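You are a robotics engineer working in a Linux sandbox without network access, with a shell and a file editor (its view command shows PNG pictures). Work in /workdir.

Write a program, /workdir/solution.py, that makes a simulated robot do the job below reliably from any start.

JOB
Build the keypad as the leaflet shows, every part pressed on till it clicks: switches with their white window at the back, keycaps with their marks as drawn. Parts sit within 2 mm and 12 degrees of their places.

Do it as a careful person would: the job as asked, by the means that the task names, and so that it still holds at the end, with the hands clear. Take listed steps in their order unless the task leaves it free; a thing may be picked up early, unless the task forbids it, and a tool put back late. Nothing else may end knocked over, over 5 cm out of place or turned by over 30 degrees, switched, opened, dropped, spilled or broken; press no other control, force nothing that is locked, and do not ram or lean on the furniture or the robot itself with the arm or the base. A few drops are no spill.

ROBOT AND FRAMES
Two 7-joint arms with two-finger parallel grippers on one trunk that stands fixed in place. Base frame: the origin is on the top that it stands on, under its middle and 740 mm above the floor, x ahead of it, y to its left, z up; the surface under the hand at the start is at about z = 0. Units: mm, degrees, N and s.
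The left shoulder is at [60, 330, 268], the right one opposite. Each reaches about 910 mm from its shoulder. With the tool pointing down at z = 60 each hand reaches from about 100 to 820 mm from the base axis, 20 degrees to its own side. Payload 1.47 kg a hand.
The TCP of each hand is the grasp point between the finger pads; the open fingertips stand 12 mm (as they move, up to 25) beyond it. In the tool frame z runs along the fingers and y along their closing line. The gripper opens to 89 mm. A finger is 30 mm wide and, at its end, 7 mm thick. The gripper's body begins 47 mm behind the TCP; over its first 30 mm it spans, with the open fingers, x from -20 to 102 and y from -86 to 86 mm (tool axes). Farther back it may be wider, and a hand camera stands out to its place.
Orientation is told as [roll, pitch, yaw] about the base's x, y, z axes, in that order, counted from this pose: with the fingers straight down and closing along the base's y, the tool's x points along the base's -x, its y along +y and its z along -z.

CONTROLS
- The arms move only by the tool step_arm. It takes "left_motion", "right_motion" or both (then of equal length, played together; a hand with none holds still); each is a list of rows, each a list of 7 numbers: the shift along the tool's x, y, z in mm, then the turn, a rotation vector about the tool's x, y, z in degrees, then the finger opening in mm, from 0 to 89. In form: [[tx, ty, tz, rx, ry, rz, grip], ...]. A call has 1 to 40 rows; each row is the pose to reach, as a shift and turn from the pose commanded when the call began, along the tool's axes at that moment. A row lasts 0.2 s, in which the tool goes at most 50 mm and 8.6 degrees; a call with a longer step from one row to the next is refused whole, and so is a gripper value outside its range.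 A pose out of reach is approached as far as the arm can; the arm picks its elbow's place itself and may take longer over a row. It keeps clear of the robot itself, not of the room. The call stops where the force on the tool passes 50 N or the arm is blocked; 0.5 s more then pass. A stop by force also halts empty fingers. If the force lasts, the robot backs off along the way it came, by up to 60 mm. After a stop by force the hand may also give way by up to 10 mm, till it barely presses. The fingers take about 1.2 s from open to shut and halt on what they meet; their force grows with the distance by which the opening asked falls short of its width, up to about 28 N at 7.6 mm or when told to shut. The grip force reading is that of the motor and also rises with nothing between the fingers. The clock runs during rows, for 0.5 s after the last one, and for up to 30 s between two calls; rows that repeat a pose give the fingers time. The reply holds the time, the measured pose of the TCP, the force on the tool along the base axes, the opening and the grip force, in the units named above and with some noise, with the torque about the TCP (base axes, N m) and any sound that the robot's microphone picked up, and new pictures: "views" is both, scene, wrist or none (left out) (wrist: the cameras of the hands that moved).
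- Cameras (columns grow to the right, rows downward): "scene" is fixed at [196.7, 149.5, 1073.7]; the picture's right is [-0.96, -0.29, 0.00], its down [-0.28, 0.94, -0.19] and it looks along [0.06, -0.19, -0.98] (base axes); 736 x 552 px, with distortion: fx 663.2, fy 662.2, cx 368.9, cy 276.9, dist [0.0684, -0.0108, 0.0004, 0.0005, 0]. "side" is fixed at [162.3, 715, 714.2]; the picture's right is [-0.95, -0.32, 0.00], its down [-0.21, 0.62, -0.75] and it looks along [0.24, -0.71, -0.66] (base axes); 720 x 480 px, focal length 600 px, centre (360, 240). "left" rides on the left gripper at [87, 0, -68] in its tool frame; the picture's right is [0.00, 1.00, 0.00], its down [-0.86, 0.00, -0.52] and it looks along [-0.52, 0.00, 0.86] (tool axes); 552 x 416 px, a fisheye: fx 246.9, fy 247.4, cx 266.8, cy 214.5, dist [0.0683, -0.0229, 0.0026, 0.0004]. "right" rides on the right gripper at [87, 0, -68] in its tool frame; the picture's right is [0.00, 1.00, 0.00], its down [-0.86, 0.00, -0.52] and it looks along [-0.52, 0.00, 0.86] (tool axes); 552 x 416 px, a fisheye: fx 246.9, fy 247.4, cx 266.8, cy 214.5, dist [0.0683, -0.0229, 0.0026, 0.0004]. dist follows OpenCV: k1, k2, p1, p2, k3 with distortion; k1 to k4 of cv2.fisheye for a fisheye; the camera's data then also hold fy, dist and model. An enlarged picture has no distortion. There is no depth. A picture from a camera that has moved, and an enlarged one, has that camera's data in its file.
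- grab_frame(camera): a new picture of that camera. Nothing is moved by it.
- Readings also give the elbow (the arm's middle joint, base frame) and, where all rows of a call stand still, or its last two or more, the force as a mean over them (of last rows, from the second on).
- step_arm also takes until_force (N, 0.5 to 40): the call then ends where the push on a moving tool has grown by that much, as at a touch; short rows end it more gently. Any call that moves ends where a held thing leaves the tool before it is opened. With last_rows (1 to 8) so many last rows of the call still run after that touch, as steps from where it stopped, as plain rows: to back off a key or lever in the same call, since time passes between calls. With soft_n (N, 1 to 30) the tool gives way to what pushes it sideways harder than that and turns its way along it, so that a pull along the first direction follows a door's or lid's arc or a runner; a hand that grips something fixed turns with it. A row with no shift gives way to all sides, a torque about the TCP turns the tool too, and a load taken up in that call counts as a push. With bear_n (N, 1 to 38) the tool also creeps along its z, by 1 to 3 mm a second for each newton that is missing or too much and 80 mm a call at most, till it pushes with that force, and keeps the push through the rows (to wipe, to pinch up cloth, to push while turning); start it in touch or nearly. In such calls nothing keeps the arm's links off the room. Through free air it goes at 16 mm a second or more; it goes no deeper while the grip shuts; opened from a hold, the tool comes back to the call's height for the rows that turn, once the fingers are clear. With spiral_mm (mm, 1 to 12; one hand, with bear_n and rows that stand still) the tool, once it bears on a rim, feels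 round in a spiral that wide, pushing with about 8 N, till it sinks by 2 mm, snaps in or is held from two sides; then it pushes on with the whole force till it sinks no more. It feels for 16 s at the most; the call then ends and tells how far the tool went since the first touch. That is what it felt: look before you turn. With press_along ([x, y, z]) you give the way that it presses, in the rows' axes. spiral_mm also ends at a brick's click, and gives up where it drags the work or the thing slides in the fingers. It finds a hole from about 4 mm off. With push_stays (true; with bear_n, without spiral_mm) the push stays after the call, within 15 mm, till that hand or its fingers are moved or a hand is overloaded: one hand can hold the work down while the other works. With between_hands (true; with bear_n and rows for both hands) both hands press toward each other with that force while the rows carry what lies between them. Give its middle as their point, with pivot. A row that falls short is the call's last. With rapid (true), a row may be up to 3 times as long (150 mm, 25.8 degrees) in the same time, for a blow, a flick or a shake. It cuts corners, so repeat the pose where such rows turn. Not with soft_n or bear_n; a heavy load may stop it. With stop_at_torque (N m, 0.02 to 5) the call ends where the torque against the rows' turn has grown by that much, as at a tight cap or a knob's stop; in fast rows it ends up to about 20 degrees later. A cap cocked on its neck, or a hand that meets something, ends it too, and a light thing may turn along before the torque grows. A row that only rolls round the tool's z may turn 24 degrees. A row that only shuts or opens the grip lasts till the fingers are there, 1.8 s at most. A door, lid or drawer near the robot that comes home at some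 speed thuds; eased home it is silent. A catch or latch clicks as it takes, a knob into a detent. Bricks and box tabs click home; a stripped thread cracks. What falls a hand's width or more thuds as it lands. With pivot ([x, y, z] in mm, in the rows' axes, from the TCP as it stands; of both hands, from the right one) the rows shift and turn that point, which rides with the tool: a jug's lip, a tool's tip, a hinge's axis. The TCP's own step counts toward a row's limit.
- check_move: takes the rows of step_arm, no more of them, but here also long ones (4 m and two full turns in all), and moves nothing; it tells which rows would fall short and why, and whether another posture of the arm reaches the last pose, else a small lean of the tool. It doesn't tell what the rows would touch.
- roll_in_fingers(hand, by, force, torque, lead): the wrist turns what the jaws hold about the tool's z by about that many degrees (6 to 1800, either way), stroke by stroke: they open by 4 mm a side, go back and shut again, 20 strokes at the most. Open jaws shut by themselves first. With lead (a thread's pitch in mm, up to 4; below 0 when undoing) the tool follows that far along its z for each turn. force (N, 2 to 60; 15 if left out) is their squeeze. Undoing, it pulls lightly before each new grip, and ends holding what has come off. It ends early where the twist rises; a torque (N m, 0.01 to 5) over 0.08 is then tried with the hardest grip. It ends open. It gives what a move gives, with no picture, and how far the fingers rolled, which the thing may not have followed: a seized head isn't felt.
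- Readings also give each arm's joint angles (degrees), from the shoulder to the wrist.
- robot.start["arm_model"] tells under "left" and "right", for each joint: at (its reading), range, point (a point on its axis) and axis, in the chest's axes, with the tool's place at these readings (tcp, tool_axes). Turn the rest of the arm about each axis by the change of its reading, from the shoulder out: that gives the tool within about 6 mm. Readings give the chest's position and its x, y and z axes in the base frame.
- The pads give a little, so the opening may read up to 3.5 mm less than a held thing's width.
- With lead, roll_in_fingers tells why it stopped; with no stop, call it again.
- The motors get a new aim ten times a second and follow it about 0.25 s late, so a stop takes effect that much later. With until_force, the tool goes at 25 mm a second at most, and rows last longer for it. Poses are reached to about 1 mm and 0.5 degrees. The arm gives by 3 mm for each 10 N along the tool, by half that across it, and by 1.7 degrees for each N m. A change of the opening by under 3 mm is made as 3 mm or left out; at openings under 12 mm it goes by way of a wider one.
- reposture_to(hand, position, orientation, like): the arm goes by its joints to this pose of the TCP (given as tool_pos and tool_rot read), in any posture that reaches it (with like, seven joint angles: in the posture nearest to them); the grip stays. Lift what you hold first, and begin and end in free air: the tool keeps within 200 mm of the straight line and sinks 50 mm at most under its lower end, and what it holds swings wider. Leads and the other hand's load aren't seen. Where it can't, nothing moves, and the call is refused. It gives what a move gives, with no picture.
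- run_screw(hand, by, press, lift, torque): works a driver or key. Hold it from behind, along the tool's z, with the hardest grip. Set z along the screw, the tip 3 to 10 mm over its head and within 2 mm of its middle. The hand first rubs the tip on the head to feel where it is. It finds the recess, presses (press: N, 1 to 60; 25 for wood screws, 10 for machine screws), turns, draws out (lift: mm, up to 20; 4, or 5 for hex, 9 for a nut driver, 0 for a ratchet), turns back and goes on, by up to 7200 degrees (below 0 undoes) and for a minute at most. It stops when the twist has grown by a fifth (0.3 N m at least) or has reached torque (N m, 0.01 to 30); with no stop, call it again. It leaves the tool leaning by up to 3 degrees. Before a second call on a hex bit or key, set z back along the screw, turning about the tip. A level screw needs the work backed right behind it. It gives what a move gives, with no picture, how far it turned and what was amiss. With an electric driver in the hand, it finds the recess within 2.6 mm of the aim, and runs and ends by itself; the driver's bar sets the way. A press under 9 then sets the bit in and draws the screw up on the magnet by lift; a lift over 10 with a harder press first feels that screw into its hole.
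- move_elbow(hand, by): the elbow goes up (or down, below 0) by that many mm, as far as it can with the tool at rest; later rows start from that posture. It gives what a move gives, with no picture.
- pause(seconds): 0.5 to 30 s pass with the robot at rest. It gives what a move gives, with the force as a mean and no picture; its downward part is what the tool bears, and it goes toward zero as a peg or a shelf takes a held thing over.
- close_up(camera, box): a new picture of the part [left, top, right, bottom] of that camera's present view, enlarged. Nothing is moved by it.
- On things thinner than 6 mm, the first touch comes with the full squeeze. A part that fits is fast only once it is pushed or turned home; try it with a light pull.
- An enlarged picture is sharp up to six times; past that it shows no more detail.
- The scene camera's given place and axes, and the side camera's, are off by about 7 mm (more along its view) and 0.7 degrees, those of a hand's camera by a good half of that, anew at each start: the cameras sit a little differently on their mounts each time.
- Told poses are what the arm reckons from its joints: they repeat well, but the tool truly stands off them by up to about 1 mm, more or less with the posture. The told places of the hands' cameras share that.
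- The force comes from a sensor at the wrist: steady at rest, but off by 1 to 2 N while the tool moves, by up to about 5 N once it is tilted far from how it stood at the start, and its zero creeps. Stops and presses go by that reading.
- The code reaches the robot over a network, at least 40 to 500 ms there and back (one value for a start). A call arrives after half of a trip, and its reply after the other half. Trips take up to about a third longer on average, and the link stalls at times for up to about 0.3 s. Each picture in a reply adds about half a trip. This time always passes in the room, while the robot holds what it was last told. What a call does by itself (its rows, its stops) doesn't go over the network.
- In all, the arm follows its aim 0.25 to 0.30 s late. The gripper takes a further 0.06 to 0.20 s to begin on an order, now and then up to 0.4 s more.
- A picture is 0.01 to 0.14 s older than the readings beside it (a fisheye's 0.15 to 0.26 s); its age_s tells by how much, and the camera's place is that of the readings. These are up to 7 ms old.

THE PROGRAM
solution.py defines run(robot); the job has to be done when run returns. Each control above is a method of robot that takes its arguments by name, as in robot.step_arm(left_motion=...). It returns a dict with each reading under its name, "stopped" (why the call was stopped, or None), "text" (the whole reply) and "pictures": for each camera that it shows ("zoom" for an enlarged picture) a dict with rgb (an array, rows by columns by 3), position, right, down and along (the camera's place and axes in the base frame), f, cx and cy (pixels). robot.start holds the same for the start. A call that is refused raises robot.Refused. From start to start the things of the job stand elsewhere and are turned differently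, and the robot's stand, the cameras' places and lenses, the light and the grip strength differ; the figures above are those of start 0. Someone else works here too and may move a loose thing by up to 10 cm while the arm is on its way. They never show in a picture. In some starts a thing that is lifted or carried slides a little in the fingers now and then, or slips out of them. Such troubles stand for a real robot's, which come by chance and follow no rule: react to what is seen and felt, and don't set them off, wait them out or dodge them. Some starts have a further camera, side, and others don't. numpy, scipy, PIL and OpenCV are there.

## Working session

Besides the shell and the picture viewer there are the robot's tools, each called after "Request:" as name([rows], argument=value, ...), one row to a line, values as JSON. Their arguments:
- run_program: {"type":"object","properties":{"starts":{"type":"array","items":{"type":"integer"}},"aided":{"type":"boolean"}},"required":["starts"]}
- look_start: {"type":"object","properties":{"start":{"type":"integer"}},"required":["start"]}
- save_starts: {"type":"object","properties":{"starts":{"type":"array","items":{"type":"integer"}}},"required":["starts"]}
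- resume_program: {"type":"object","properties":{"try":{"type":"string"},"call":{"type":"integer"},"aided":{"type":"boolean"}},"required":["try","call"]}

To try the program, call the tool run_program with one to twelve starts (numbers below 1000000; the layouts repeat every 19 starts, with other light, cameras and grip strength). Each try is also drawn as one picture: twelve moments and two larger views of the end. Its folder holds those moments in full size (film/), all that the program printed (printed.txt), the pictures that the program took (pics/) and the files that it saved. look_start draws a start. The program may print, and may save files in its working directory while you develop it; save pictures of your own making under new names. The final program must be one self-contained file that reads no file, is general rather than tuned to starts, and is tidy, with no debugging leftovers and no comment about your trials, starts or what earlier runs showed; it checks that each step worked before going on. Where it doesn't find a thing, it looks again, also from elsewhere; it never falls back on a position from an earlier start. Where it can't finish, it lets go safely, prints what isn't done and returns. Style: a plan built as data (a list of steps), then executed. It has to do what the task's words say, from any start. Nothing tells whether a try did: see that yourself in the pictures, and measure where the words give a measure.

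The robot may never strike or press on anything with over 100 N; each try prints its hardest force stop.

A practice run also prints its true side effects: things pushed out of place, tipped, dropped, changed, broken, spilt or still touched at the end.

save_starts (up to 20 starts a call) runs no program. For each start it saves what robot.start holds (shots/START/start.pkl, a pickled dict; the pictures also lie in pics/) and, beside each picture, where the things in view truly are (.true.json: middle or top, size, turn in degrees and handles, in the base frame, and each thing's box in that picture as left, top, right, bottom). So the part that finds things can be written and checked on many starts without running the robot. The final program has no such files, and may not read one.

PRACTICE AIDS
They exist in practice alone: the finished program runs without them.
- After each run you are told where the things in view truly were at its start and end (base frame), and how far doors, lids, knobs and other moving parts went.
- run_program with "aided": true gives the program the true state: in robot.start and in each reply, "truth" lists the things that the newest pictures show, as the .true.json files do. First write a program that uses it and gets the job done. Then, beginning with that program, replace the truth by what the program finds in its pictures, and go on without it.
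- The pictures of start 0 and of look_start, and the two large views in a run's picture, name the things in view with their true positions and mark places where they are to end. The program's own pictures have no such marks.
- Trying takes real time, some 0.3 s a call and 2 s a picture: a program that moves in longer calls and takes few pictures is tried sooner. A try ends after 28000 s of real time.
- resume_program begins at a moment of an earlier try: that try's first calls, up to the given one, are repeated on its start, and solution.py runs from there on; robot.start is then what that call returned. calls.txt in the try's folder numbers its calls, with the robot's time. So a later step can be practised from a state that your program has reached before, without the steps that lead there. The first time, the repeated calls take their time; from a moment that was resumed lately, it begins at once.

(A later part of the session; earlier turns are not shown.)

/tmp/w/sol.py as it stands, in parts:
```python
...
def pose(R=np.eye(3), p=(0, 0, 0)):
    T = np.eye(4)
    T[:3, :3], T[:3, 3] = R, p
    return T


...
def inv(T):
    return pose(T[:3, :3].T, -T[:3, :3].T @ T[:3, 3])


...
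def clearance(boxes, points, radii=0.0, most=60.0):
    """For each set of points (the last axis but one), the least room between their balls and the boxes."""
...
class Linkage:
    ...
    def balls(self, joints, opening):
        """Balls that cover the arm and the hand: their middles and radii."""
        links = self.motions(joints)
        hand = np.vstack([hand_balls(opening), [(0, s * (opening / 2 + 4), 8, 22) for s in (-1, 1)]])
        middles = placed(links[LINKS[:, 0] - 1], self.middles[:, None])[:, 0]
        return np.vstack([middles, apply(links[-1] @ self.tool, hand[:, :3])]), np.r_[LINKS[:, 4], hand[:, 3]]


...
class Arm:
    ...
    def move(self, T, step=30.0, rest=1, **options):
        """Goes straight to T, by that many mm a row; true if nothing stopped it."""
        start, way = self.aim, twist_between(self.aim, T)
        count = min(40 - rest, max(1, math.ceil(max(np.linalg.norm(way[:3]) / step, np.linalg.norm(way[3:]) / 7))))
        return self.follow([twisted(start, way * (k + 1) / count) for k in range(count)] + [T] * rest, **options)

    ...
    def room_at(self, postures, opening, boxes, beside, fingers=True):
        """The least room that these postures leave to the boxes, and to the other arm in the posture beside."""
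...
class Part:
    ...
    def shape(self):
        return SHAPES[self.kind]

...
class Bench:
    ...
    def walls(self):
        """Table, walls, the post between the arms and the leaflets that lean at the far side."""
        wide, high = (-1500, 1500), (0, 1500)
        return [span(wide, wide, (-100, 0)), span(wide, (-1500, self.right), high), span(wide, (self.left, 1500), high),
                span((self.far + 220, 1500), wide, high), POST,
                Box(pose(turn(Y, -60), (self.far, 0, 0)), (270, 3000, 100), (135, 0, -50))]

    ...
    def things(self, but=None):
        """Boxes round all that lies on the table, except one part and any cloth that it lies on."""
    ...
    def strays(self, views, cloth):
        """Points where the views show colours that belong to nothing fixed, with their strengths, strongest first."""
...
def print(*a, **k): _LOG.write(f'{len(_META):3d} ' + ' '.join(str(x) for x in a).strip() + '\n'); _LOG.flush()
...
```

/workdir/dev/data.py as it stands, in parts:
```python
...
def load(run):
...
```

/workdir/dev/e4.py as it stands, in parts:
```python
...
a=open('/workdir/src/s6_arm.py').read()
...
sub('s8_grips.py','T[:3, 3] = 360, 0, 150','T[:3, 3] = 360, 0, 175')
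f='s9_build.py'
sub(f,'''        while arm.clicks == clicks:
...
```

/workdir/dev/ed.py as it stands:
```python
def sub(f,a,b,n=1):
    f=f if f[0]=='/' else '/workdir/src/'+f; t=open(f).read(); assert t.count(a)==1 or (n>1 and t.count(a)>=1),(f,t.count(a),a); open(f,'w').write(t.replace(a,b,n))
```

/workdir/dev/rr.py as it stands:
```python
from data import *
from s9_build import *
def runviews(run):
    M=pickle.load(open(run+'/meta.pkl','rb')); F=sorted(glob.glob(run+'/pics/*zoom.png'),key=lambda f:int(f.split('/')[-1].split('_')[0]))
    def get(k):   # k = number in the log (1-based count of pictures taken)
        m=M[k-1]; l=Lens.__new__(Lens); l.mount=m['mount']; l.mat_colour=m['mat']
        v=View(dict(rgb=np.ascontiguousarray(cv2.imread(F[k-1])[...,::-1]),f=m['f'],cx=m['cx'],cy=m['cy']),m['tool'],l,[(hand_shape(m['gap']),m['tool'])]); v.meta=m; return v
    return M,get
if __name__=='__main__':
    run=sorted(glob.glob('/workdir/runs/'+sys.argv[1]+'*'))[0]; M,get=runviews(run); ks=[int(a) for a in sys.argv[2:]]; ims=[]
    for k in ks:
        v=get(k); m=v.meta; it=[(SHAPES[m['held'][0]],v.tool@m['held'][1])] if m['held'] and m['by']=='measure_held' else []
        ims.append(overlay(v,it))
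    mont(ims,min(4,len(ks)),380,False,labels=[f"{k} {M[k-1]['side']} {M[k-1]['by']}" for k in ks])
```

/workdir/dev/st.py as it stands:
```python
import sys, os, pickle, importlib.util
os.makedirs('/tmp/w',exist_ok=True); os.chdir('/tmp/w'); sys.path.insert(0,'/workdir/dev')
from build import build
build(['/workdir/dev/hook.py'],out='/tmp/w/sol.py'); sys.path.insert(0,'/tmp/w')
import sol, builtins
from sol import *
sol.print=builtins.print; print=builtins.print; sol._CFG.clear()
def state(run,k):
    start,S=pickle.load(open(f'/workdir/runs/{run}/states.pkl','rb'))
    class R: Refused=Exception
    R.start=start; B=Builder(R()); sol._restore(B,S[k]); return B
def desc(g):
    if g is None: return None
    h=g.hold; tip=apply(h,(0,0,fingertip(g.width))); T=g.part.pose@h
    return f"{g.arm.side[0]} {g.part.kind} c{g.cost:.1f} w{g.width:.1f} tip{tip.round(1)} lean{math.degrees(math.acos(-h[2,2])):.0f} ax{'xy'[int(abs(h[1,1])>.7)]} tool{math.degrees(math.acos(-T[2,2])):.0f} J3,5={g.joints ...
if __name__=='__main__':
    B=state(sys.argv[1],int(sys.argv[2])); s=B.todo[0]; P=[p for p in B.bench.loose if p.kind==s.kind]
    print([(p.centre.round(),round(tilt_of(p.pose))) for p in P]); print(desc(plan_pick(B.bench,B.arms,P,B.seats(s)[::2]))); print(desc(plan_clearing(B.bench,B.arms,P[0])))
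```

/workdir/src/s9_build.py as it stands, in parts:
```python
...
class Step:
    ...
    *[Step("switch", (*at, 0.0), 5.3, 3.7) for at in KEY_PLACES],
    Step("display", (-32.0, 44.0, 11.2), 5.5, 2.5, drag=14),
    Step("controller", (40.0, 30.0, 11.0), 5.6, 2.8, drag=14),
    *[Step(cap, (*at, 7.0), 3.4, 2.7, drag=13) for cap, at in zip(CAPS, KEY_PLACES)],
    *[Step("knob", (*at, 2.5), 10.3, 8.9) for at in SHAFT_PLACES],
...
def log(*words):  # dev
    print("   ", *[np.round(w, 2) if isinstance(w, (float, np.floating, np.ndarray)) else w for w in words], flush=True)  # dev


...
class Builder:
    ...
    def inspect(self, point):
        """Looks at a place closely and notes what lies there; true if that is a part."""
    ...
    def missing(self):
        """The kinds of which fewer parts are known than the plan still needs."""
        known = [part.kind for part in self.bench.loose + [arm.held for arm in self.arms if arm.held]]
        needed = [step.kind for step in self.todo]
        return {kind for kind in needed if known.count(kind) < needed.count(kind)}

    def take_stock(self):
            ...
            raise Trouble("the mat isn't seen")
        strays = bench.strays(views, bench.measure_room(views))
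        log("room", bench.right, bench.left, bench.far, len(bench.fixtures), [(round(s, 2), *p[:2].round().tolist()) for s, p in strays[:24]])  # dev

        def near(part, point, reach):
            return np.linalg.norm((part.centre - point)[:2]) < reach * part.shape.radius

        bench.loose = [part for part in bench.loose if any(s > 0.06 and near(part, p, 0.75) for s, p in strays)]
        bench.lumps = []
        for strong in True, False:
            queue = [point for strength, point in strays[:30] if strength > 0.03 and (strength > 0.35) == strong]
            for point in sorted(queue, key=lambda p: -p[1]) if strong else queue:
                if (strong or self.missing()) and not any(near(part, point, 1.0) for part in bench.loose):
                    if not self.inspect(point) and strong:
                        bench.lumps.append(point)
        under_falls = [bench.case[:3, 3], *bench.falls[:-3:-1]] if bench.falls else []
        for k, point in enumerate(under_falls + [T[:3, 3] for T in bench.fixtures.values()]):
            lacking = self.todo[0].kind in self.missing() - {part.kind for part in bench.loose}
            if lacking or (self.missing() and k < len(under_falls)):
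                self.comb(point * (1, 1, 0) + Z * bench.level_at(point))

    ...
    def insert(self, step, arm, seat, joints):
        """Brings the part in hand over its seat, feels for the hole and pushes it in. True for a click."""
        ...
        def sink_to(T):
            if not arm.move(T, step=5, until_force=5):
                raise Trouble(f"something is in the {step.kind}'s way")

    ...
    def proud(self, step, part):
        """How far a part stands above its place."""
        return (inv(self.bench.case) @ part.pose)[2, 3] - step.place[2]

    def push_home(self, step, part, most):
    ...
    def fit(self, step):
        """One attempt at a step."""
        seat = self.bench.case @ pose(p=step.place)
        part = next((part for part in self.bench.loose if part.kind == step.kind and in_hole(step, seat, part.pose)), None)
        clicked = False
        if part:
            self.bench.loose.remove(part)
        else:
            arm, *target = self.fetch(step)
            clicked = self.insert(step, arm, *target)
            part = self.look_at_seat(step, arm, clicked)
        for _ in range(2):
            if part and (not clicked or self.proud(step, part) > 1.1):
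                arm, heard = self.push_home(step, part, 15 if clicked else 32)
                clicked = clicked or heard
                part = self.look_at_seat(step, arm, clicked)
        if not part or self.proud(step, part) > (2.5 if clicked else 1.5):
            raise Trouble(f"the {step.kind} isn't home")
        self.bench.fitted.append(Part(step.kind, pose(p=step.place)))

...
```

Request:
run_program(starts=[95,98,103,106,112,100], aided=false)

```text
start 95: the program ran to its end; ended at 1740 s after 1271 calls; force stops 0; side effects: none; picture: runs/038_start95/film.png
truly, at the start (base frame, mm): keypad case middle [390.0, -42.0, 26.0], turned 146.0 degrees; key switch middle [256.0, 294.0, 8.0], turned -6.0 degrees; key switch middle [238.0, 159.0, 17.0], turned -34.0 degrees; key switch middle [236.0, 66.0, 17.0], turned 9.0 degrees; key switch middle [355.0, 215.0, 19.0], turned 0.0 degrees; key switch middle [355.0, 165.0, 19.0], turned 0.0 degrees; key switch middle [406.0, 100.0, 16.0], turned 124.0 degrees; red keycap middle [393.0, -213.0, 13.0], turned 147.0 degrees; white keycap middle [295.0, -173.0, 13.0], turned -9.0 degrees; blue keycap middle [347.0, -331.0, 13.0], turned 101.0 degrees; yellow keycap middle [270.0, -292.0, 13.0], turned -13.0 degrees; grey keycap middle [335.0, -178.0, 13.0], turned -100.0 degrees; green keycap middle [280.0, -245.0, 13.0], turned -90.0 degrees; knurled knob middle [356.0, -258.0, 16.0], turned -73.0 degrees; knurled knob middle [500.0, -335.0, 16.0], turned -61.0 degrees; controller module middle [331.0, 272.0, 14.0], turned -80.0 degrees
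truly, at the end (base frame, mm): keypad case middle [390.0, -42.0, 26.0], turned 146.0 degrees; key switch middle [456.0, -36.0, 31.0], turned 146.0 degrees; key switch middle [432.0, -72.0, 31.0], turned 145.0 degrees; key switch middle [440.0, -26.0, 31.0], turned 147.0 degrees; key switch middle [400.0, -51.0, 31.0], turned 146.0 degrees; key switch middle [416.0, -61.0, 31.0], turned 146.0 degrees; key switch middle [424.0, -15.0, 31.0], turned 146.0 degrees; red keycap middle [432.0, -72.0, 42.0], turned 145.0 degrees; white keycap middle [416.0, -61.0, 42.0], turned 146.0 degrees; blue keycap middle [400.0, -51.0, 42.0], turned 146.0 degrees; yellow keycap middle [456.0, -36.0, 42.0], turned 146.0 degrees; grey keycap middle [440.0, -26.0, 42.0], turned 146.0 degrees; green keycap middle [424.0, -15.0, 42.0], turned 146.0 degrees; knurled knob middle [389.0, 0.0, 40.0], turned 129.0 degrees; knurled knob middle [364.0, 16.0, 40.0], turned -28.0 degrees; controller module middle [339.0, -44.0, 41.0], turned 146.0 degrees
 70 Trouble: the switch isn't as it was.
135 Trouble: the fingers met something at the switch.
207 Trouble: the yellow cap slipped out of the left hand.
260 The keypad is built.

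start 98: the program ran to its end; ended at 1640 s after 1085 calls; force stops 0; side effects: none; picture: runs/038_start98/film.png
truly, at the start (base frame, mm): keypad case middle [335.0, -15.0, 26.0], turned 62.0 degrees; key switch middle [160.0, 260.0, 17.0], turned 150.0 degrees; key switch middle [170.0, 197.0, 17.0], turned 27.0 degrees; key switch middle [213.0, 118.0, 17.0], turned 15.0 degrees; key switch middle [301.0, 327.0, 17.0], turned -79.0 degrees; key switch middle [302.0, 217.0, 19.0], turned 1.0 degrees; key switch middle [327.0, 129.0, 17.0], turned 117.0 degrees; red keycap middle [266.0, -174.0, 13.0], turned 75.0 degrees; white keycap middle [211.0, -73.0, 13.0], turned -126.0 degrees; blue keycap middle [371.0, -260.0, 13.0], turned -145.0 degrees; yellow keycap middle [199.0, -262.0, 13.0], turned 161.0 degrees; grey keycap middle [293.0, -138.0, 13.0], turned -89.0 degrees; green keycap middle [214.0, -214.0, 13.0], turned -125.0 degrees; knurled knob middle [345.0, -166.0, 16.0], turned 94.0 degrees; knurled knob middle [325.0, -278.0, 16.0], turned 110.0 degrees; controller module middle [435.0, 278.0, 14.0], turned -62.0 degrees
truly, at the end (base frame, mm): keypad case middle [336.0, -16.0, 26.0], turned 62.0 degrees; key switch middle [366.0, -47.0, 31.0], turned 62.0 degrees; key switch middle [357.0, -63.0, 31.0], turned 62.0 degrees; key switch middle [310.0, -60.0, 31.0], turned 62.0 degrees; key switch middle [348.0, -80.0, 31.0], turned 62.0 degrees; key switch middle [328.0, -26.0, 31.0], turned 62.0 degrees; key switch middle [319.0, -43.0, 31.0], turned 62.0 degrees; red keycap middle [310.0, -60.0, 42.0], turned 62.0 degrees; white keycap middle [319.0, -43.0, 42.0], turned 62.0 degrees; blue keycap middle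 [328.0, -26.0, 42.0], turned -118.0 degrees; yellow keycap middle [348.0, -80.0, 42.0], turned 62.0 degrees; grey keycap middle [357.0, -63.0, 42.0], turned 62.0 degrees; green keycap middle [366.0, -47.0, 42.0], turned 61.0 degrees; knurled knob middle [392.0, 16.0, 40.0], turned -52.0 degrees; knurled knob middle [377.0, -11.0, 40.0], turned -90.0 degrees; controller module middle [329.0, 35.0, 40.0], turned 62.0 degrees
231 The keypad is built.

start 103: the program ran to its end; ended at 1818 s after 1120 calls; force stops 0; side effects: none; picture: runs/038_start103/film.png
truly, at the start (base frame, mm): keypad case middle [345.0, -31.0, 26.0], turned 101.0 degrees; key switch middle [183.0, 254.0, 8.0], turned -162.0 degrees; key switch middle [285.0, 165.0, 19.0], turned 0.0 degrees; key switch middle [219.0, 55.0, 17.0], turned 32.0 degrees; key switch middle [355.0, 215.0, 19.0], turned 0.0 degrees; key switch middle [355.0, 165.0, 19.0], turned 0.0 degrees; key switch middle [355.0, 115.0, 19.0], turned 0.0 degrees; red keycap middle [419.0, -248.0, 13.0], turned -179.0 degrees; white keycap middle [246.0, -207.0, 13.0], turned 50.0 degrees; blue keycap middle [349.0, -368.0, 10.0], turned -165.0 degrees; yellow keycap middle [255.0, -357.0, 13.0], turned -150.0 degrees; grey keycap middle [352.0, -164.0, 13.0], turned 93.0 degrees; green keycap middle [260.0, -257.0, 13.0], turned 28.0 degrees; knurled knob middle [503.0, -249.0, 16.0], turned 19.0 degrees; knurled knob middle [404.0, -297.0, 16.0], turned 19.0 degrees; controller module middle [484.0, 184.0, 15.0], turned 118.0 degrees
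truly, at the end (base frame, mm): keypad case middle [346.0, -31.0, 26.0], turned 101.0 degrees; key switch middle [388.0, -36.0, 31.0], turned 101.0 degrees; key switch middle [350.0, -63.0, 31.0], turned 101.0 degrees; key switch middle [353.0, -81.0, 31.0], turned 101.0 degrees; key switch middle [346.0, -44.0, 31.0], turned 101.0 degrees; key switch middle [392.0, -55.0, 31.0], turned 101.0 degrees; key switch middle [396.0, -73.0, 31.0], turned 101.0 degrees; red keycap middle [353.0, -81.0, 42.0], turned 101.0 degrees; white keycap middle [350.0, -63.0, 42.0], turned 101.0 degrees; blue keycap middle [346.0, -44.0, 42.0], turned 100.0 degrees; yellow keycap middle [396.0, -73.0, 42.0], turned 101.0 degrees; grey keycap middle [392.0, -55.0, 42.0], turned 101.0 degrees; green keycap middle [388.0, -36.0, 42.0], turned 101.0 degrees; knurled knob middle [369.0, 29.0, 40.0], turned 131.0 degrees; knurled knob middle [375.0, -1.0, 40.0], turned -23.0 degrees; controller module middle [309.0, 3.0, 39.0], turned 100.0 degrees
 76 Trouble: the switch slipped out of the left hand.
163 Trouble: the red cap slipped out of the left hand.
250 The keypad is built.

start 106: the program ran to its end; ended at 2044 s after 1285 calls; force stops 0; side effects: none; picture: runs/038_start106/film.png
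truly, at the start (base frame, mm): keypad case middle [295.0, -69.0, 26.0], turned -15.0 degrees; key switch middle [203.0, 212.0, 17.0], turned -26.0 degrees; key switch middle [173.0, 100.0, 17.0], turned 124.0 degrees; key switch middle [182.0, 59.0, 17.0], turned -170.0 degrees; key switch middle [354.0, 193.0, 17.0], turned -69.0 degrees; key switch middle [302.0, 129.0, 19.0], turned 1.0 degrees; key switch middle [346.0, 38.0, 17.0], turned -50.0 degrees; red keycap middle [304.0, -288.0, 13.0], turned 28.0 degrees; white keycap middle [202.0, -216.0, 13.0], turned 71.0 degrees; blue keycap middle [310.0, -367.0, 13.0], turned 105.0 degrees; yellow keycap middle [245.0, -381.0, 13.0], turned -55.0 degrees; grey keycap middle [369.0, -256.0, 13.0], turned -163.0 degrees; green keycap middle [239.0, -320.0, 13.0], turned -31.0 degrees; knurled knob middle [408.0, -194.0, 16.0], turned -26.0 degrees; knurled knob middle [338.0, -418.0, 8.0], turned -112.0 degrees; controller module middle [341.0, 159.0, 14.0], turned 5.0 degrees
truly, at the end (base frame, mm): keypad case middle [295.0, -70.0, 26.0], turned -15.0 degrees; key switch middle [272.0, -106.0, 31.0], turned -15.0 degrees; key switch middle [254.0, -101.0, 31.0], turned -14.0 degrees; key switch middle [265.0, -59.0, 31.0], turned -15.0 degrees; key switch middle [246.0, -54.0, 31.0], turned -15.0 degrees; key switch middle [235.0, -96.0, 31.0], turned -15.0 degrees; key switch middle [283.0, -64.0, 31.0], turned -16.0 degrees; red keycap middle [246.0, -54.0, 42.0], turned -17.0 degrees; white keycap middle [265.0, -59.0, 42.0], turned -15.0 degrees; blue keycap middle [283.0, -64.0, 42.0], turned 165.0 degrees; yellow keycap middle [235.0, -96.0, 42.0], turned -15.0 degrees; grey keycap middle [254.0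, -101.0, 42.0], turned -14.0 degrees; green keycap middle [272.0, -106.0, 42.0], turned -16.0 degrees; knurled knob middle [309.0, -109.0, 40.0], turned -30.0 degrees; knurled knob middle [338.0, -116.0, 40.0], turned -87.0 degrees; controller module middle [342.0, -51.0, 39.0], turned -15.0 degrees
186 Trouble: something is in the green cap's way.
283 The keypad is built.

start 112: the program ran to its end; ended at 1474 s after 1056 calls; force stops 0; side effects: none; picture: runs/038_start112/film.png
truly, at the start (base frame, mm): keypad case middle [358.0, -40.0, 26.0], turned -90.0 degrees; key switch middle [282.0, 214.0, 19.0], turned 0.0 degrees; key switch middle [221.0, 148.0, 17.0], turned -112.0 degrees; key switch middle [273.0, 78.0, 17.0], turned -95.0 degrees; key switch middle [385.0, 222.0, 17.0], turned 152.0 degrees; key switch middle [352.0, 165.0, 19.0], turned 0.0 degrees; key switch middle [407.0, 64.0, 17.0], turned 128.0 degrees; red keycap middle [343.0, -215.0, 13.0], turned -165.0 degrees; white keycap middle [260.0, -134.0, 13.0], turned 95.0 degrees; blue keycap middle [425.0, -276.0, 13.0], turned -47.0 degrees; yellow keycap middle [292.0, -326.0, 13.0], turned 143.0 degrees; grey keycap middle [359.0, -146.0, 13.0], turned 26.0 degrees; green keycap middle [254.0, -252.0, 13.0], turned -1.0 degrees; knurled knob middle [474.0, -157.0, 16.0], turned -9.0 degrees; knurled knob middle [430.0, -357.0, 16.0], turned 19.0 degrees; controller module middle [387.0, 268.0, 14.0], turned 46.0 degrees
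truly, at the end (base frame, mm): keypad case middle [358.0, -40.0, 26.0], turned -90.0 degrees; key switch middle [317.0, -8.0, 31.0], turned -90.0 degrees; key switch middle [360.0, -27.0, 31.0], turned -89.0 degrees; key switch middle [360.0, -8.0, 31.0], turned -91.0 degrees; key switch middle [317.0, -27.0, 31.0], turned -90.0 degrees; key switch middle [317.0, 11.0, 31.0], turned -90.0 degrees; key switch middle [360.0, 11.0, 31.0], turned -90.0 degrees; red keycap middle [360.0, 11.0, 42.0], turned -90.0 degrees; white keycap middle [360.0, -8.0, 42.0], turned -90.0 degrees; blue keycap middle [360.0, -27.0, 42.0], turned 90.0 degrees; yellow keycap middle [317.0, 11.0, 42.0], turned -90.0 degrees; grey keycap middle [317.0, -8.0, 42.0], turned -90.0 degrees; green keycap middle [317.0, -27.0, 42.0], turned -90.0 degrees; knurled knob middle [324.0, -64.0, 40.0], turned -9.0 degrees; knurled knob middle [324.0, -94.0, 40.0], turned 30.0 degrees; controller module middle [388.0, -81.0, 39.0], turned -90.0 degrees
121 Trouble: the display slipped out of the right hand.
228 The keypad is built.

start 100: the program ran to its end; ended at 1332 s after 989 calls; force stops 0; side effects: none; picture: runs/038_start100/film.png
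truly, at the start (base frame, mm): keypad case middle [363.0, 88.0, 26.0], turned 71.0 degrees; key switch middle [231.0, 340.0, 17.0], turned 177.0 degrees; key switch middle [285.0, 265.0, 19.0], turned 0.0 degrees; key switch middle [246.0, 200.0, 17.0], turned 175.0 degrees; key switch middle [398.0, 321.0, 16.0], turned 21.0 degrees; key switch middle [355.0, 265.0, 19.0], turned 0.0 degrees; key switch middle [355.0, 215.0, 19.0], turned 0.0 degrees; red keycap middle [340.0, -145.0, 13.0], turned -90.0 degrees; white keycap middle [280.0, -90.0, 13.0], turned 0.0 degrees; blue keycap middle [381.0, -225.0, 13.0], turned 8.0 degrees; yellow keycap middle [234.0, -297.0, 5.0], turned -79.0 degrees; grey keycap middle [340.0, -90.0, 13.0], turned -90.0 degrees; green keycap middle [134.0, -173.0, 5.0], turned -49.0 degrees; knurled knob middle [483.0, -108.0, 16.0], turned -98.0 degrees; knurled knob middle [334.0, -218.0, 16.0], turned 126.0 degrees; controller module middle [435.0, 390.0, 11.0], turned 89.0 degrees
truly, at the end (base frame, mm): keypad case middle [363.0, 88.0, 26.0], turned 71.0 degrees; key switch middle [391.0, 45.0, 31.0], turned 71.0 degrees; key switch middle [357.0, 77.0, 31.0], turned 71.0 degrees; key switch middle [351.0, 59.0, 31.0], turned 71.0 degrees; key switch middle [398.0, 63.0, 31.0], turned 71.0 degrees; key switch middle [385.0, 27.0, 31.0], turned 71.0 degrees; key switch middle [345.0, 41.0, 31.0], turned 71.0 degrees; red keycap middle [345.0, 41.0, 42.0], turned 71.0 degrees; white keycap middle [351.0, 59.0, 42.0], turned 71.0 degrees; blue keycap middle [357.0, 77.0, 42.0], turned 71.0 degrees; yellow keycap middle [385.0, 27.0, 42.0], turned 71.0 degrees; grey keycap middle [391.0, 45.0, 42.0], turned 71.0 degrees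; green keycap middle [398.0, 63.0, 42.0], turned 71.0 degrees; knurled knob middle [403.0, 100.0, 40.0], turned -35.0 degrees; knurled knob middle [413.0, 128.0, 40.0], turned 138.0 degrees; controller module middle [348.0, 136.0, 39.0], turned 71.0 degrees
202 The keypad is built.
```

```bash
cd /workdir; cp -r src bak/src_ctx9a; for r in runs/038_*; do echo == $r; awk '/==== step display/{f=1} /==== step red/{f=0} f' $r/log.txt | grep -E "step|peck|height|seated|pressed|Trouble" | sed -e 's/  */ /g' -e 's/\[ /[/g' | cut -c1-150 | tail -14; done
```

```text
== runs/038_start100
120 ==== step display (-32.0, 44.0, 11.2)
126 peck [0. 0.] [-0.12 -0.15] [-0.25 0.3 0.1 -0.06 0.36 -0.14] -0.72 [-4.2 -0.05 -9.56] 1
126 height -0.72 [-0.25 0.3 ] 1
128 seated [0.18 -0.4 0.66 1.85 -1.16 1.2 ] 0.87
128 ==== step controller (40.0, 30.0, 11.0)
134 peck [0. 0.] [-0.47 0.24] [-0.67 -0.04 -0.02 0.03 -0.13 0.14] 1.14 [1.06 -1.69 -16.1 ] 1
134 height 1.14 [-0.67 -0.04] 1
136 seated [0.15 0.14 2.14 0.47 0.72 -0.19] 0.85
136 pressed False 5.0 [-2.76 2.51 15.81]
138 seated [-0.33 -0.08 -0.33 -0.19 0.65 -0.29] 0.8
== runs/038_start103
144 ==== step display (-32.0, 44.0, 11.2)
150 peck [0. 0.] [0.09 0.13] [0.27 -0.25 0.12 -0.01 0.4 0.09] -0.7 [-1.8 -1.81 -9. ] 1
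150 height -0.7 [0.27 -0.25] 1
152 seated [-0.02 0.17 -0.46 -2.88 -0.1 0.11] 0.81
152 ==== step controller (40.0, 30.0, 11.0)
158 peck [0. 0.] [-0.01 0.14] [1.05 0.42 0.01 0.3 0.56 -0.06] 0.39 [-2.54 -3.06 -14.99] 1
158 height 0.39 [1.05 0.42] 1
160 seated [-0.15 0.11 -0.55 -1.26 0.65 -0.31] 0.79
== runs/038_start106
121 ==== step display (-32.0, 44.0, 11.2)
127 peck [0. 0.] [-0.1 0.01] [0.17 0.08 0.36 -0.2 -1.09 0.19] -0.44 [-4.18 -0.48 -8.9 ] 1
127 height -0.44 [0.17 0.08] 1
129 seated [0.06 -0.12 -0.03 -5.74 0.02 -0.3 ] 0.85
129 ==== step controller (40.0, 30.0, 11.0)
135 peck [0. 0.] [0.56 0.75] [-0.38 -0.04 0. -0.25 -0.02 0.06] 1.02 [0.79 -1.07 -16.37] 0
136 height 0.9 [-0.47 -0.09] 0
138 seated [-0.24 -0.15 1.29 1.45 -2.44 -0.02] 0.75
138 pressed True 2.3 [-0.53 -1.65 8.78]
140 seated [-0.14 0.03 1.48 0.51 -0.13 0.31] 0.78
140 pressed False 3.6 [-1.79 2.33 15.52]
142 seated [0.22 -0.14 -0.35 0.03 -0.03 -0.19] 0.8
== runs/038_start112
119 ==== step display (-32.0, 44.0, 11.2)
121 Trouble: the display slipped out of the right hand.
134 ==== step display (-32.0, 44.0, 11.2)
145 peck [0. 0.] [-0.1 0.09] [-0.31 0.36 -0. 0.19 0.04 0.06] -0.23 [-0.09 0.98 -8.91] 1
145 height -0.23 [-0.31 0.36] 1
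147 seated [0.2 0.12 0.28 -1.75 0.1 0.26] 0.9
147 ==== step controller (40.0, 30.0, 11.0)
159 peck [0. 0.] [0.09 0.36] [-1.21 -0.16 0.01 0.37 -0.13 -0.25] 1.73 [1.47 2.04 -17.31] 0
160 height 1.65 [-1.3 -0.17] 0
162 seated [0.11 -0.24 2.73 1.35 1.1 0.94] 0.82
162 pressed True 5.1 [-0.91 -0.55 12.61]
164 seated [-0.18 -0.1 -0.5 0.34 0.17 0.47] 0.79
== runs/038_start95
160 ==== step display (-32.0, 44.0, 11.2)
171 peck [0. 0.] [0.08 0.31] [-0.07 0.07 0.15 -0.01 0.57 0.09] -0.06 [-2.52 -0.73 -8.33] 1
171 height -0.06 [-0.07 0.07] 1
173 seated [-0.13 0.1 -0.37 -2.04 0.02 -0.01] 0.93
173 ==== step controller (40.0, 30.0, 11.0)
179 peck [0. 0.] [-0.07 0.1 ] [-0.71 0.41 0.01 -0.03 0.02 -0.01] 0.06 [0.26 -2.24 -16.11] 1
179 height 0.06 [-0.71 0.41] 1
181 seated [0.35 0.08 0.95 -1.46 4.07 -0.32] 0.84
== runs/038_start98
137 ==== step display (-32.0, 44.0, 11.2)
143 peck [0. 0.] [0.03 -0.17] [0.11 -0.46 0. -0.11 0.06 0.05] -0.46 [-0.91 0.98 -8.82] 1
143 height -0.46 [0.11 -0.46] 1
145 seated [-0. 0.11 -0.55 -2.12 0.7 -0.09] 0.91
145 ==== step controller (40.0, 30.0, 11.0)
163 peck [0. 0.] [-0.29 1.32] [0.2 0.73 0.01 -0.29 0.9 0.14] 4.19 [-3.42 -0.69 -16.95] 0
165 peck [-0.27 0.48] [-0.28 -0. ] [0.12 -0.31 -0. -0.18 0.01 0.03] 0.71 [-2.02 3.11 -15.43] 1
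165 height 0.71 [0.12 -0.31] 1
167 seated [0.3 0.07 0.82 -0.22 0.1 0.5 ] 0.81
```

```bash
cd /workdir; W=190 dev/lg 038_start95 'pick|refit|arrived|Trouble|inspect|REPLY' 66 84;  echo; W=190 dev/lg 038_start95 'pick|refit|arrived|Trouble|inspect|REPLY|handover|held' 126 160; echo; W=190 dev/lg 038_start106 '.' 180 187; W=190 dev/lg 038_start106 'pick|Trouble|inspect|comb|step' 187 283
```

```text
 68 inspect 3 [354. 163.5 23.] switch 0.77 0.07 [354.75 164.69 18.23] 0.12 0.01
 68 STATE 1 pick_one call 214 t [362.3]
 68 pick left switch [235.4 65.69 17.33] 0.13 3.64 14.38 [0. 0. 1.53] [0. 0. -1.]
 70 refit 0.48 0.05 [-0.27 -0.41 0.1 0.4 0.14 0.06]
 70 Trouble: the switch isn't as it was.
 83 inspect 3 [270. -3. 13.] switch 0.82 0.05 [269.62 -4.56 14.96] 74.12 -45.87
 83 STATE 3 pick_one call 262 t [429.4]
 83 pick right switch [238.01 158.8 16.74] 0.12 3.45 14.38 [0. 0. 1.53] [0. 0. -1.]

127 refit 0.8 0.81 [-0.5 -0.09 0.9 0.14 0.29 0.04]
127 arrived [0.16 0.43 -0.15 0.12 -0.03 0.01] [0.2 -0.8 0.]
128 held 13.9 [-0.15 -0.05 0.42] [-0.76 0.01 0.56] 0.81 [0.81, 0.75, 0.8]
130 held 13.9 [-0.16 0.07 0.23] [-0.32 0.16 0.24] 0.82 [0.82, 0.82, 0.73]
133 STATE 14 pick_one call 615 t [875.6]
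133 pick right switch [405.51 99.79 15.71] 82.47 16.88 14.38 [-0. -3.56 3.56] [0. 0.71 -0.71]
135 refit 0.83 0.81 [0.58 0.95 2.13 -11.77 -0.08 -0.04]
135 REPLY right 900 ["stopped in row 6 (right hand): the force on the tool changed by as much as was asked; the commanded pose now lies on the row's line, as far along as the tool got"]
135 arrived [-2.05 -0.47 -2.21 0.03 0.14 -0.02] [1.9 -0.7 0.1]
135 Trouble: the fingers met something at the switch.
148 inspect 3 [402. 97.5 13.] switch 0.79 0.04 [404.49 99.47 15.26] 98.75 124.13
148 STATE 16 pick_one call 685 t [974.3]
148 pick left switch [403.55 98.84 15.08] 98.75 12.31 13.6 [-0. -0.02 -15.] [0. 1. -0.]
150 refit 0.79 0.81 [0.15 -0.91 0.12 0.48 -0.02 -0.22]
150 arrived [0.08 0.02 -0.47 -0.06 -0.14 0.15] [-0.4 0. 0.9]
151 held 13.6 [-0.07 0.01 -0.39] [0.23 -5.84 0.71] 0.8 [0.78, 0.76, 0.76]
151 handover left [0.04 -0.09 -1.] 14.38 [4.5 0. 1.53] [0. 0. -1.]
152 held 13.6 [-0.14 0.02 0.21] [0.15 -0.1 0.1] 0.85 [0.85, 0.78, 0.85]
154 refit 0.81 0.83 [-0.36 -0.16 -0.01 0.28 0.03 -0.18]
154 arrived [-0.4 -0.39 -0.3 -0.11 0.01 0.] [0. 0. -1.2]
155 held 13.9 [-0.62 0.03 -0.58] [0.22 0.26 0.02] 0.84 [0.84, 0.69, 0.7]
157 held 13.9 [-0.09 0.04 -0.1] [0.08 0.03 -0.06] 0.8 [0.8, 0.79, 0.61]
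160 STATE 18 pick_one call 751 t [1062.0]
160 pick right display [473.26 110.82 14.38] 3.64 3.59 42.0 [-0.18 -0.88 -3.49] [-0.17 -0.35 -0.92]

180 case 2 [0.02 -0.12 -0.09 0.14 0.06 0.02] 29.81 0.68
180 peck [0. 0.] [0.29 -0.48] [-0.2 -0.36 0.09 -0.12 0.7 -0.07] 0.76 [1.07 -1.89 -11.92] 1
180 height 0.76 [-0.2 -0.36] 1
182 case 1 [-0.1 -0.14 -0.14 0.03 -0.06 0.1] 29.67 0.73
182 seated [0.01 0.09 0.45 0.32 0.13 0.54] 0.71
182 ==== step green cap (-12.95, -40.9, 7.0)
182 STATE 28 pick_one call 844 t [1307.3]
182 pick left green cap [239.33 -319.9 12.99] 0.18 4.86 17.36 [7.5 0. 2.07] [0. 0. -1.]
184 refit 0.89 0.84 [1.21 -0.24 1.32 0.05 -1.22 -0.17]
184 arrived [-0.06 0.31 -0.1 -0.06 -0.04 -0.25] [0.1 -0.3 -0.1]
184 shut [0.3 -0.84 -0.19 -0.06 -0.04 -0.25] 17.2 17.36 [-0.1 -0.27 -0.23]
185 held 17.2 [0.22 0. -0.29] [0.24 -0.39 -0.17] 0.8 [0.79, 0.8, 0.79]
185 STATE 29 insert call 864 t [1336.4]
186 case 1 [-0.27 -0.54 0.31 -0.02 -0.12 -0.31] 29.98 0.69
186 REPLY left 1345 ["stopped in row 6 (left hand): the force on the tool changed by as much as was asked; the commanded pose now lies on the row's line, as far along as the tool got"]
186 Trouble: something is in the green cap's way.
186 STATE 30 take_stock call 869 t [1345.0]
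199 inspect 3 [166.5 324. 5.] None 0.0 0.0
202 inspect 3 [196.5 315. 5.] None 0.0 0.0
205 inspect 3 [220.5 294. 5.] None 0.0 0.0
208 inspect 3 [229.5 121.5 23.] white cap 0.44 0.0 [224.07 111.13 20.61] 140.28 90.69
211 inspect 3 [229.5 121.5 23.] switch 0.38 0.0 [232.88 127.27 15.83] 159.13 -176.19
213 inspect 2 [411. 109.5 20.] switch 0.4 0.0 [406.46 89.62 18.81] 6.14 90.4
216 inspect 3 [411. 109.5 20.] switch 0.37 0.0 [410.74 128.45 11.09] 5.48 -179.53
219 inspect 3 [346.5 333. 5.] None 0.0 0.0
222 inspect 3 [348. 300. 5.] None 0.0 0.0
225 inspect 3 [240. 151.5 23.] white cap 0.38 0.0 [234.53 140.51 25.44] 128.36 -179.32
228 inspect 3 [240. 151.5 23.] white cap 0.42 0.0 [220.74 143.99 17.95] 179.07 -179.17
231 inspect 3 [394.5 139.5 20.] switch 0.41 0.0 [399.67 154.23 32.96] 16.17 91.5
234 inspect 3 [394.5 139.5 20.] switch 0.43 0.0 [391.43 161.99 12.86] 23.56 -95.43
237 inspect 3 [316.5 343.5 5.] red cap 0.2 0.0 [304.63 343.56 18.72] 117.02 136.26
240 inspect 3 [316.5 343.5 5.] None 0.0 0.0
243 inspect 3 [265.5 345. 5.] None 0.0 0.0
246 inspect 3 [357. -139.5 13.] grey cap 0.72 0.0 [343.96 -132.35 13.2] 133.93 165.52
249 comb [295.16 -70.32 29.52] []
252 comb [463.1 207.9 0.] [((0.66), 'green cap', array([390., 212., 17.])), ((0.62), 'green cap', array([390., 212., 17.])), ((0.43), 'green cap', array([393., 209., 23.])), ((0.34), 'green 
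255 inspect 3 [390.23 211.58 16.73] green cap 0.84 0.03 [391.24 216.69 17.14] 97.28 80.19
255 ==== step green cap (-12.95, -40.9, 7.0)
255 STATE 31 pick_one call 1109 t [1789.8]
255 pick right green cap [390.22 211.83 16.51] 97.28 11.84 18.04 [6.92 0. -12.] [1. 0. -0.]
267 ==== step knob (24.0, -34.0, 2.5)
267 STATE 33 pick_one call 1185 t [1908.5]
267 pick left knob [408.42 -193.66 15.7] 0.33 1.61 19.93 [0. 0. 2.1] [0. 0. -1.]
275 ==== step knob (54.0, -34.0, 2.5)
275 STATE 35 pick_one call 1236 t [1979.2]
275 pick right knob [337.37 -418.14 7.43] 0.43 2.44 19.93 [-0. -9. 2.1] [0. 0. -1.]
```

```bash
cd /workdir; sed -n 860,874p runs/038_start106/calls.txt | cut -c1-260; W=190 dev/lg 038_start106 'left out|room' 186 200; cat > dev/t_x.py <<'E'
from st import *
for k in (29,30):
    B=state('038_start106',k); a=B.arms[0]
    print(k,a.tool[:3,3],a.tool[:3,:3].round(2),a.force,a.joints,a.gap,a.held and a.held.pose[:3,3])
    print((inv(B.bench.case)@a.tool@a.held.pose)[:3,3])
m,r=a.linkage.balls(a.joints,a.gap)
for n,bx in dict(walls=B.bench.walls(),things=B.bench.things()).items(): print(n,[round(float(clearance(bx,m[i:i+1],r[i:i+1]))) for i in range(len(r))])
print(a.room_at([a.joints],a.gap,B.bench.walls(),B.arms[1].joints,fingers=False))
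E
cd dev; python t_x.py; python rr.py 038_start106 185 186 187 188
```

```text
860 1331.8 s step_arm
861 1333.5 s step_arm
862 1334.8 s step_arm
863 1336.4 s step_arm
864 1336.7 s close_up
865 1339.6 s reposture_to
866 1340.8 s step_arm
867 1341.0 s close_up
868 1342.9 s step_arm
869 1345.0 s step_arm
870 1346.2 s step_arm
871 1348.7 s reposture_to
872 1349.9 s step_arm
873 1350.1 s close_up
874 1352.3 s reposture_to
196 room -617.5 507.0 481.5 3 [((0.92), 338.0, -418.0), ((0.92), 196.0, 315.0), ((0.63), 166.0, 324.0), ((0.6), 410.0, -195.0), ((0.6), 220.0, 294.0), ((0.42), 230.0, 122.0), ((0.37), 411.0,
29 [ 246.5 -323.9  115.7] [[ 0.86 -0.51  0.01]
 [-0.51 -0.86 -0.01]
 [ 0.02 -0.   -1.  ]] [-0.2 -0.3 -0.2] [ 58.   52.2  28.9  63.  -24.8  69.6  54.6] 17.2 [-7.56 -0.06 27.27]
[  11.24 -255.94   58.91]
30 [ 278.  -108.3   75.6] [[ 0.97 -0.26  0.  ]
 [-0.26 -0.97 -0.01]
 [ 0.    0.01 -1.  ]] [ 0.5 -0.6 -0.4] [ 63.7  16.3  -0.2 123.7   0.1  39.6  48.4] 17.2 [-7.56 -0.06 27.27]
[-13.33 -41.09  18.36]
walls [60, 60, 60, 60, 60, 60, 60, 60, 46, 60, 60, 60, 60, 60, 60, 60, 60, 60, 60, 60, 60, 60, 60, 60, 60, 60, 60, 60, 60, 60, 60, 60, 60, 60, 60, 60, 60, 60, 45, 46]
things [60, 60, 60, 60, 60, 60, 60, 60, 60, 60, 60, 60, 60, 60, 60, 38, 52, 60, 60, 60, 60, 60, 39, 60, 60, 60, 60, 60, 60, 60, 60, 60, 60, 60, 60, 60, 60, 60, 5, 5]
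46.17283630371094
```

View /workdir/dev/v.png

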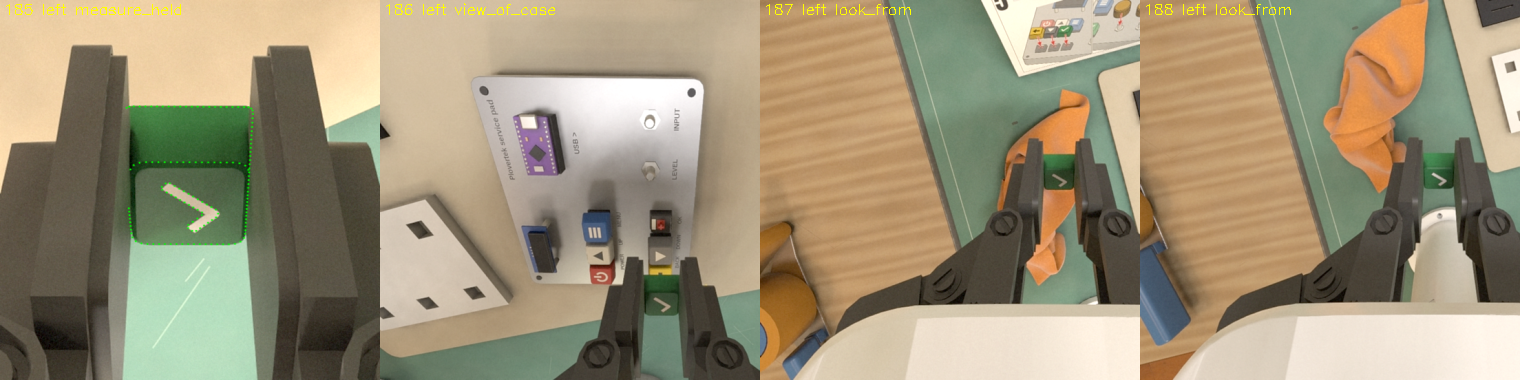

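```bash
cd /workdir; W=250 dev/lg 038_start106 '.' 186 200 | head -20; grep -c . runs/038_start106/printed.txt; python - <<'E'
import pickle
M=pickle.load(open('/workdir/runs/038_start106/meta.pkl','rb'))
for k in range(186,256,2): m=M[k-1]; print(k,m['side'],m['by'],round(m['gap'],1),m['held'] and m['held'][0],m['tool'][:3,3].round())
E
```

```text
186 case 1 [-0.27 -0.54 0.31 -0.02 -0.12 -0.31] 29.98 0.69
186 REPLY left 1345 ["stopped in row 6 (left hand): the force on the tool changed by as much as was asked; the commanded pose now lies on the row's line, as far along as the tool got"]
186 Trouble: something is in the green cap's way.
186 STATE 30 take_stock call 869 t [1345.0]
196 room -617.5 507.0 481.5 3 [((0.92), 338.0, -418.0), ((0.92), 196.0, 315.0), ((0.63), 166.0, 324.0), ((0.6), 410.0, -195.0), ((0.6), 220.0, 294.0), ((0.42), 230.0, 122.0), ((0.37), 411.0, 110.0), ((0.33), 346.0, 333.0), ((0.27), 348.0, 300.0), ((0
197 refused left [4. -61. -2. 172. -1. 89. 4.] [33. -45. 32. 169. 8. 72. 139.]
199 inspect 3 [166.5 324. 5.] None 0.0 0.0
2
186 left view_of_case 17.2 green cap [ 279. -108.  125.]
188 left look_from 17.2 green cap [244. 301. 247.]
190 left look_from 17.2 green cap [374. 258. 247.]
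192 left look_from 17.2 green cap [218.  74. 246.]
194 right look_from 88.8 None [ 356. -328.  256.]
196 right look_from 88.8 None [ 226. -149.  255.]
198 left look_from 15.9 green cap [168. 221. 104.]
200 left look_from 15.9 green cap [271. 301. 114.]
202 left look_from 15.9 green cap [195. 243. 104.]
204 left look_from 15.9 green cap [281. 254. 114.]
206 left look_from 15.9 green cap [257. 195. 166.]
208 left look_from 15.9 green cap [214. 122. 132.]
210 left look_from 15.9 green cap [278. 218. 133.]
212 left look_from 15.9 green cap [396. 111. 129.]
214 left look_from 48.8 None [406. 242.  99.]
216 left look_from 88.4 None [447. 102. 129.]
218 left look_from 88.4 None [386. 394. 114.]
220 left look_from 88.4 None [306. 363. 114.]
222 left look_from 88.4 None [410. 342. 114.]
224 left look_from 88.4 None [225. 153. 132.]
226 left look_from 88.4 None [339. 119. 132.]
228 left look_from 88.4 None [235. 283. 102.]
230 left look_from 88.4 None [382. 129. 129.]
232 left look_from 88.4 None [353. 132. 129.]
234 left look_from 88.4 None [399. 268.  98.]
236 left look_from 88.4 None [304. 333. 114.]
238 left look_from 88.4 None [284. 323. 113.]
240 left look_from 88.4 None [363. 251. 115.]
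242 left look_from 88.4 None [328. 388. 114.]
244 right look_from 88.8 None [ 349. -211.  128.]
246 right look_from 88.8 None [ 286. -131.  129.]
248 right look_from 88.8 None [347. -62. 175.]
250 left look_from 88.4 None [427. 315. 140.]
252 left look_from 88.4 None [349. 254. 139.]
254 left look_from 88.4 None [461. 226. 126.]
```

```bash
cd /workdir; cat > /tmp/e.py <<'E'
import sys; sys.path.insert(0,'/workdir/dev')
from ed import sub
sub('s9_build.py','''        bench.lumps = []
        for strong in True, False:
            queue = [point for strength, point in strays[:30] if strength > 0.03 and (strength > 0.35) == strong]
            for point in sorted(queue, key=lambda p: -p[1]) if strong else queue:
                if (strong or self.missing()) and not any(near(part, point, 1.0) for part in bench.loose):
                    if not self.inspect(point) and strong:
                        bench.lumps.append(point)
''','''        bench.lumps, searching = [], bool(self.missing())
        for point in sorted((point for strength, point in strays[:30] if strength > 0.35), key=lambda point: -point[1]):
            if not any(near(part, point, 1.0) for part in bench.loose) and not (searching and self.inspect(point)):
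                bench.lumps.append(point)
        for point in (point for strength, point in strays[:30] if 0.03 < strength <= 0.35):
            if self.missing() and not any(near(part, point, 1.0) for part in bench.loose):
                self.inspect(point)
''')
sub('s9_build.py','''            if not arm.move(T, step=5, until_force=5):
''','''            if not any(arm.move(T, step=5, until_force=5) for _ in range(2)):
''')
sub('s9_build.py','''    Step("display", (-32.0, 44.0, 11.2), 5.5, 2.5, drag=14),
    Step("controller", (40.0, 30.0, 11.0), 5.6, 2.8, drag=14),
''','''    Step("display", (-32.0, 44.0, 11.0), 5.7, 2.7, drag=14),
    Step("controller", (40.0, 30.0, 10.6), 6.0, 3.2, drag=14),
''')
sub('s9_build.py','''        for _ in range(2):
            if part and (not clicked or self.proud(step, part) > 1.1):
''','''        for _ in range(3):
            if part and (not clicked or self.proud(step, part) > 1.0):
''')
sub('s9_build.py','''        """How far a part stands above its place."""
        return (inv(self.bench.case) @ part.pose)[2, 3] - step.place[2]
''','''        """How far a part stands above its place, at its higher end."""
        T = inv(self.bench.case) @ part.pose
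        return T[2, 3] - step.place[2] + 0.5 * np.abs(T[2, :2]) @ part.shape.corners.max(0)[:2]
''')
E
python /tmp/e.py; cat > dev/t_seat.py <<'E'
import glob,re,collections,numpy as np
D=collections.defaultdict(list); H=dict(switch=(7.8,7.8),display=(20,8),controller=(17.4,8.9),knob=(10,10))
for f in sorted(glob.glob('/workdir/runs/03[1-9]_*/log.txt'))+sorted(glob.glob('/workdir/runs/04*/log.txt')):
    kind=None
    for l in open(f):
        m=re.match(r'\s*\d+ ==== step (\w+(?: cap)?)',l)
        if m: kind=m[1].split()[-1]
        m=re.match(r'\s*\d+ seated \[(.*?)\] ([\d.]+)',l)
        if m and float(m[2])>.5:
            v=np.array(m[1].split(),float); h=H.get(kind,(9,9)); D[kind].append((v[2],v[2]+.5*np.radians(abs(v[4])*h[0]+abs(v[3])*h[1])))
for k,v in D.items(): v=np.array(v); print(k,len(v),np.percentile(v[:,0],[0,25,50,75,90,100]).round(2),np.percentile(v[:,1],[0,25,50,75,90,100]).round(2))
E
python dev/t_seat.py
```

```text
switch 104 [-0.64  0.28  0.38  0.55  0.74  1.17] [-0.51  0.3   0.42  0.59  0.79  1.23]
display 14 [-0.55 -0.32 -0.12  0.04  0.39  0.66] [-0.4  -0.18  0.04  0.34  0.49  0.99]
controller 25 [-0.55 -0.16  0.91  1.64  2.44  3.54] [-0.45 -0.11  1.09  1.77  2.63  3.57]
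cap 82 [-0.19  0.29  0.43  0.6   0.83  1.03] [-0.08  0.37  0.48  0.64  0.9   1.07]
knob 26 [-0.74 -0.16 -0.02  0.05  0.12  0.55] [-0.63 -0.1   0.07  0.14  0.2   0.6 ]
```

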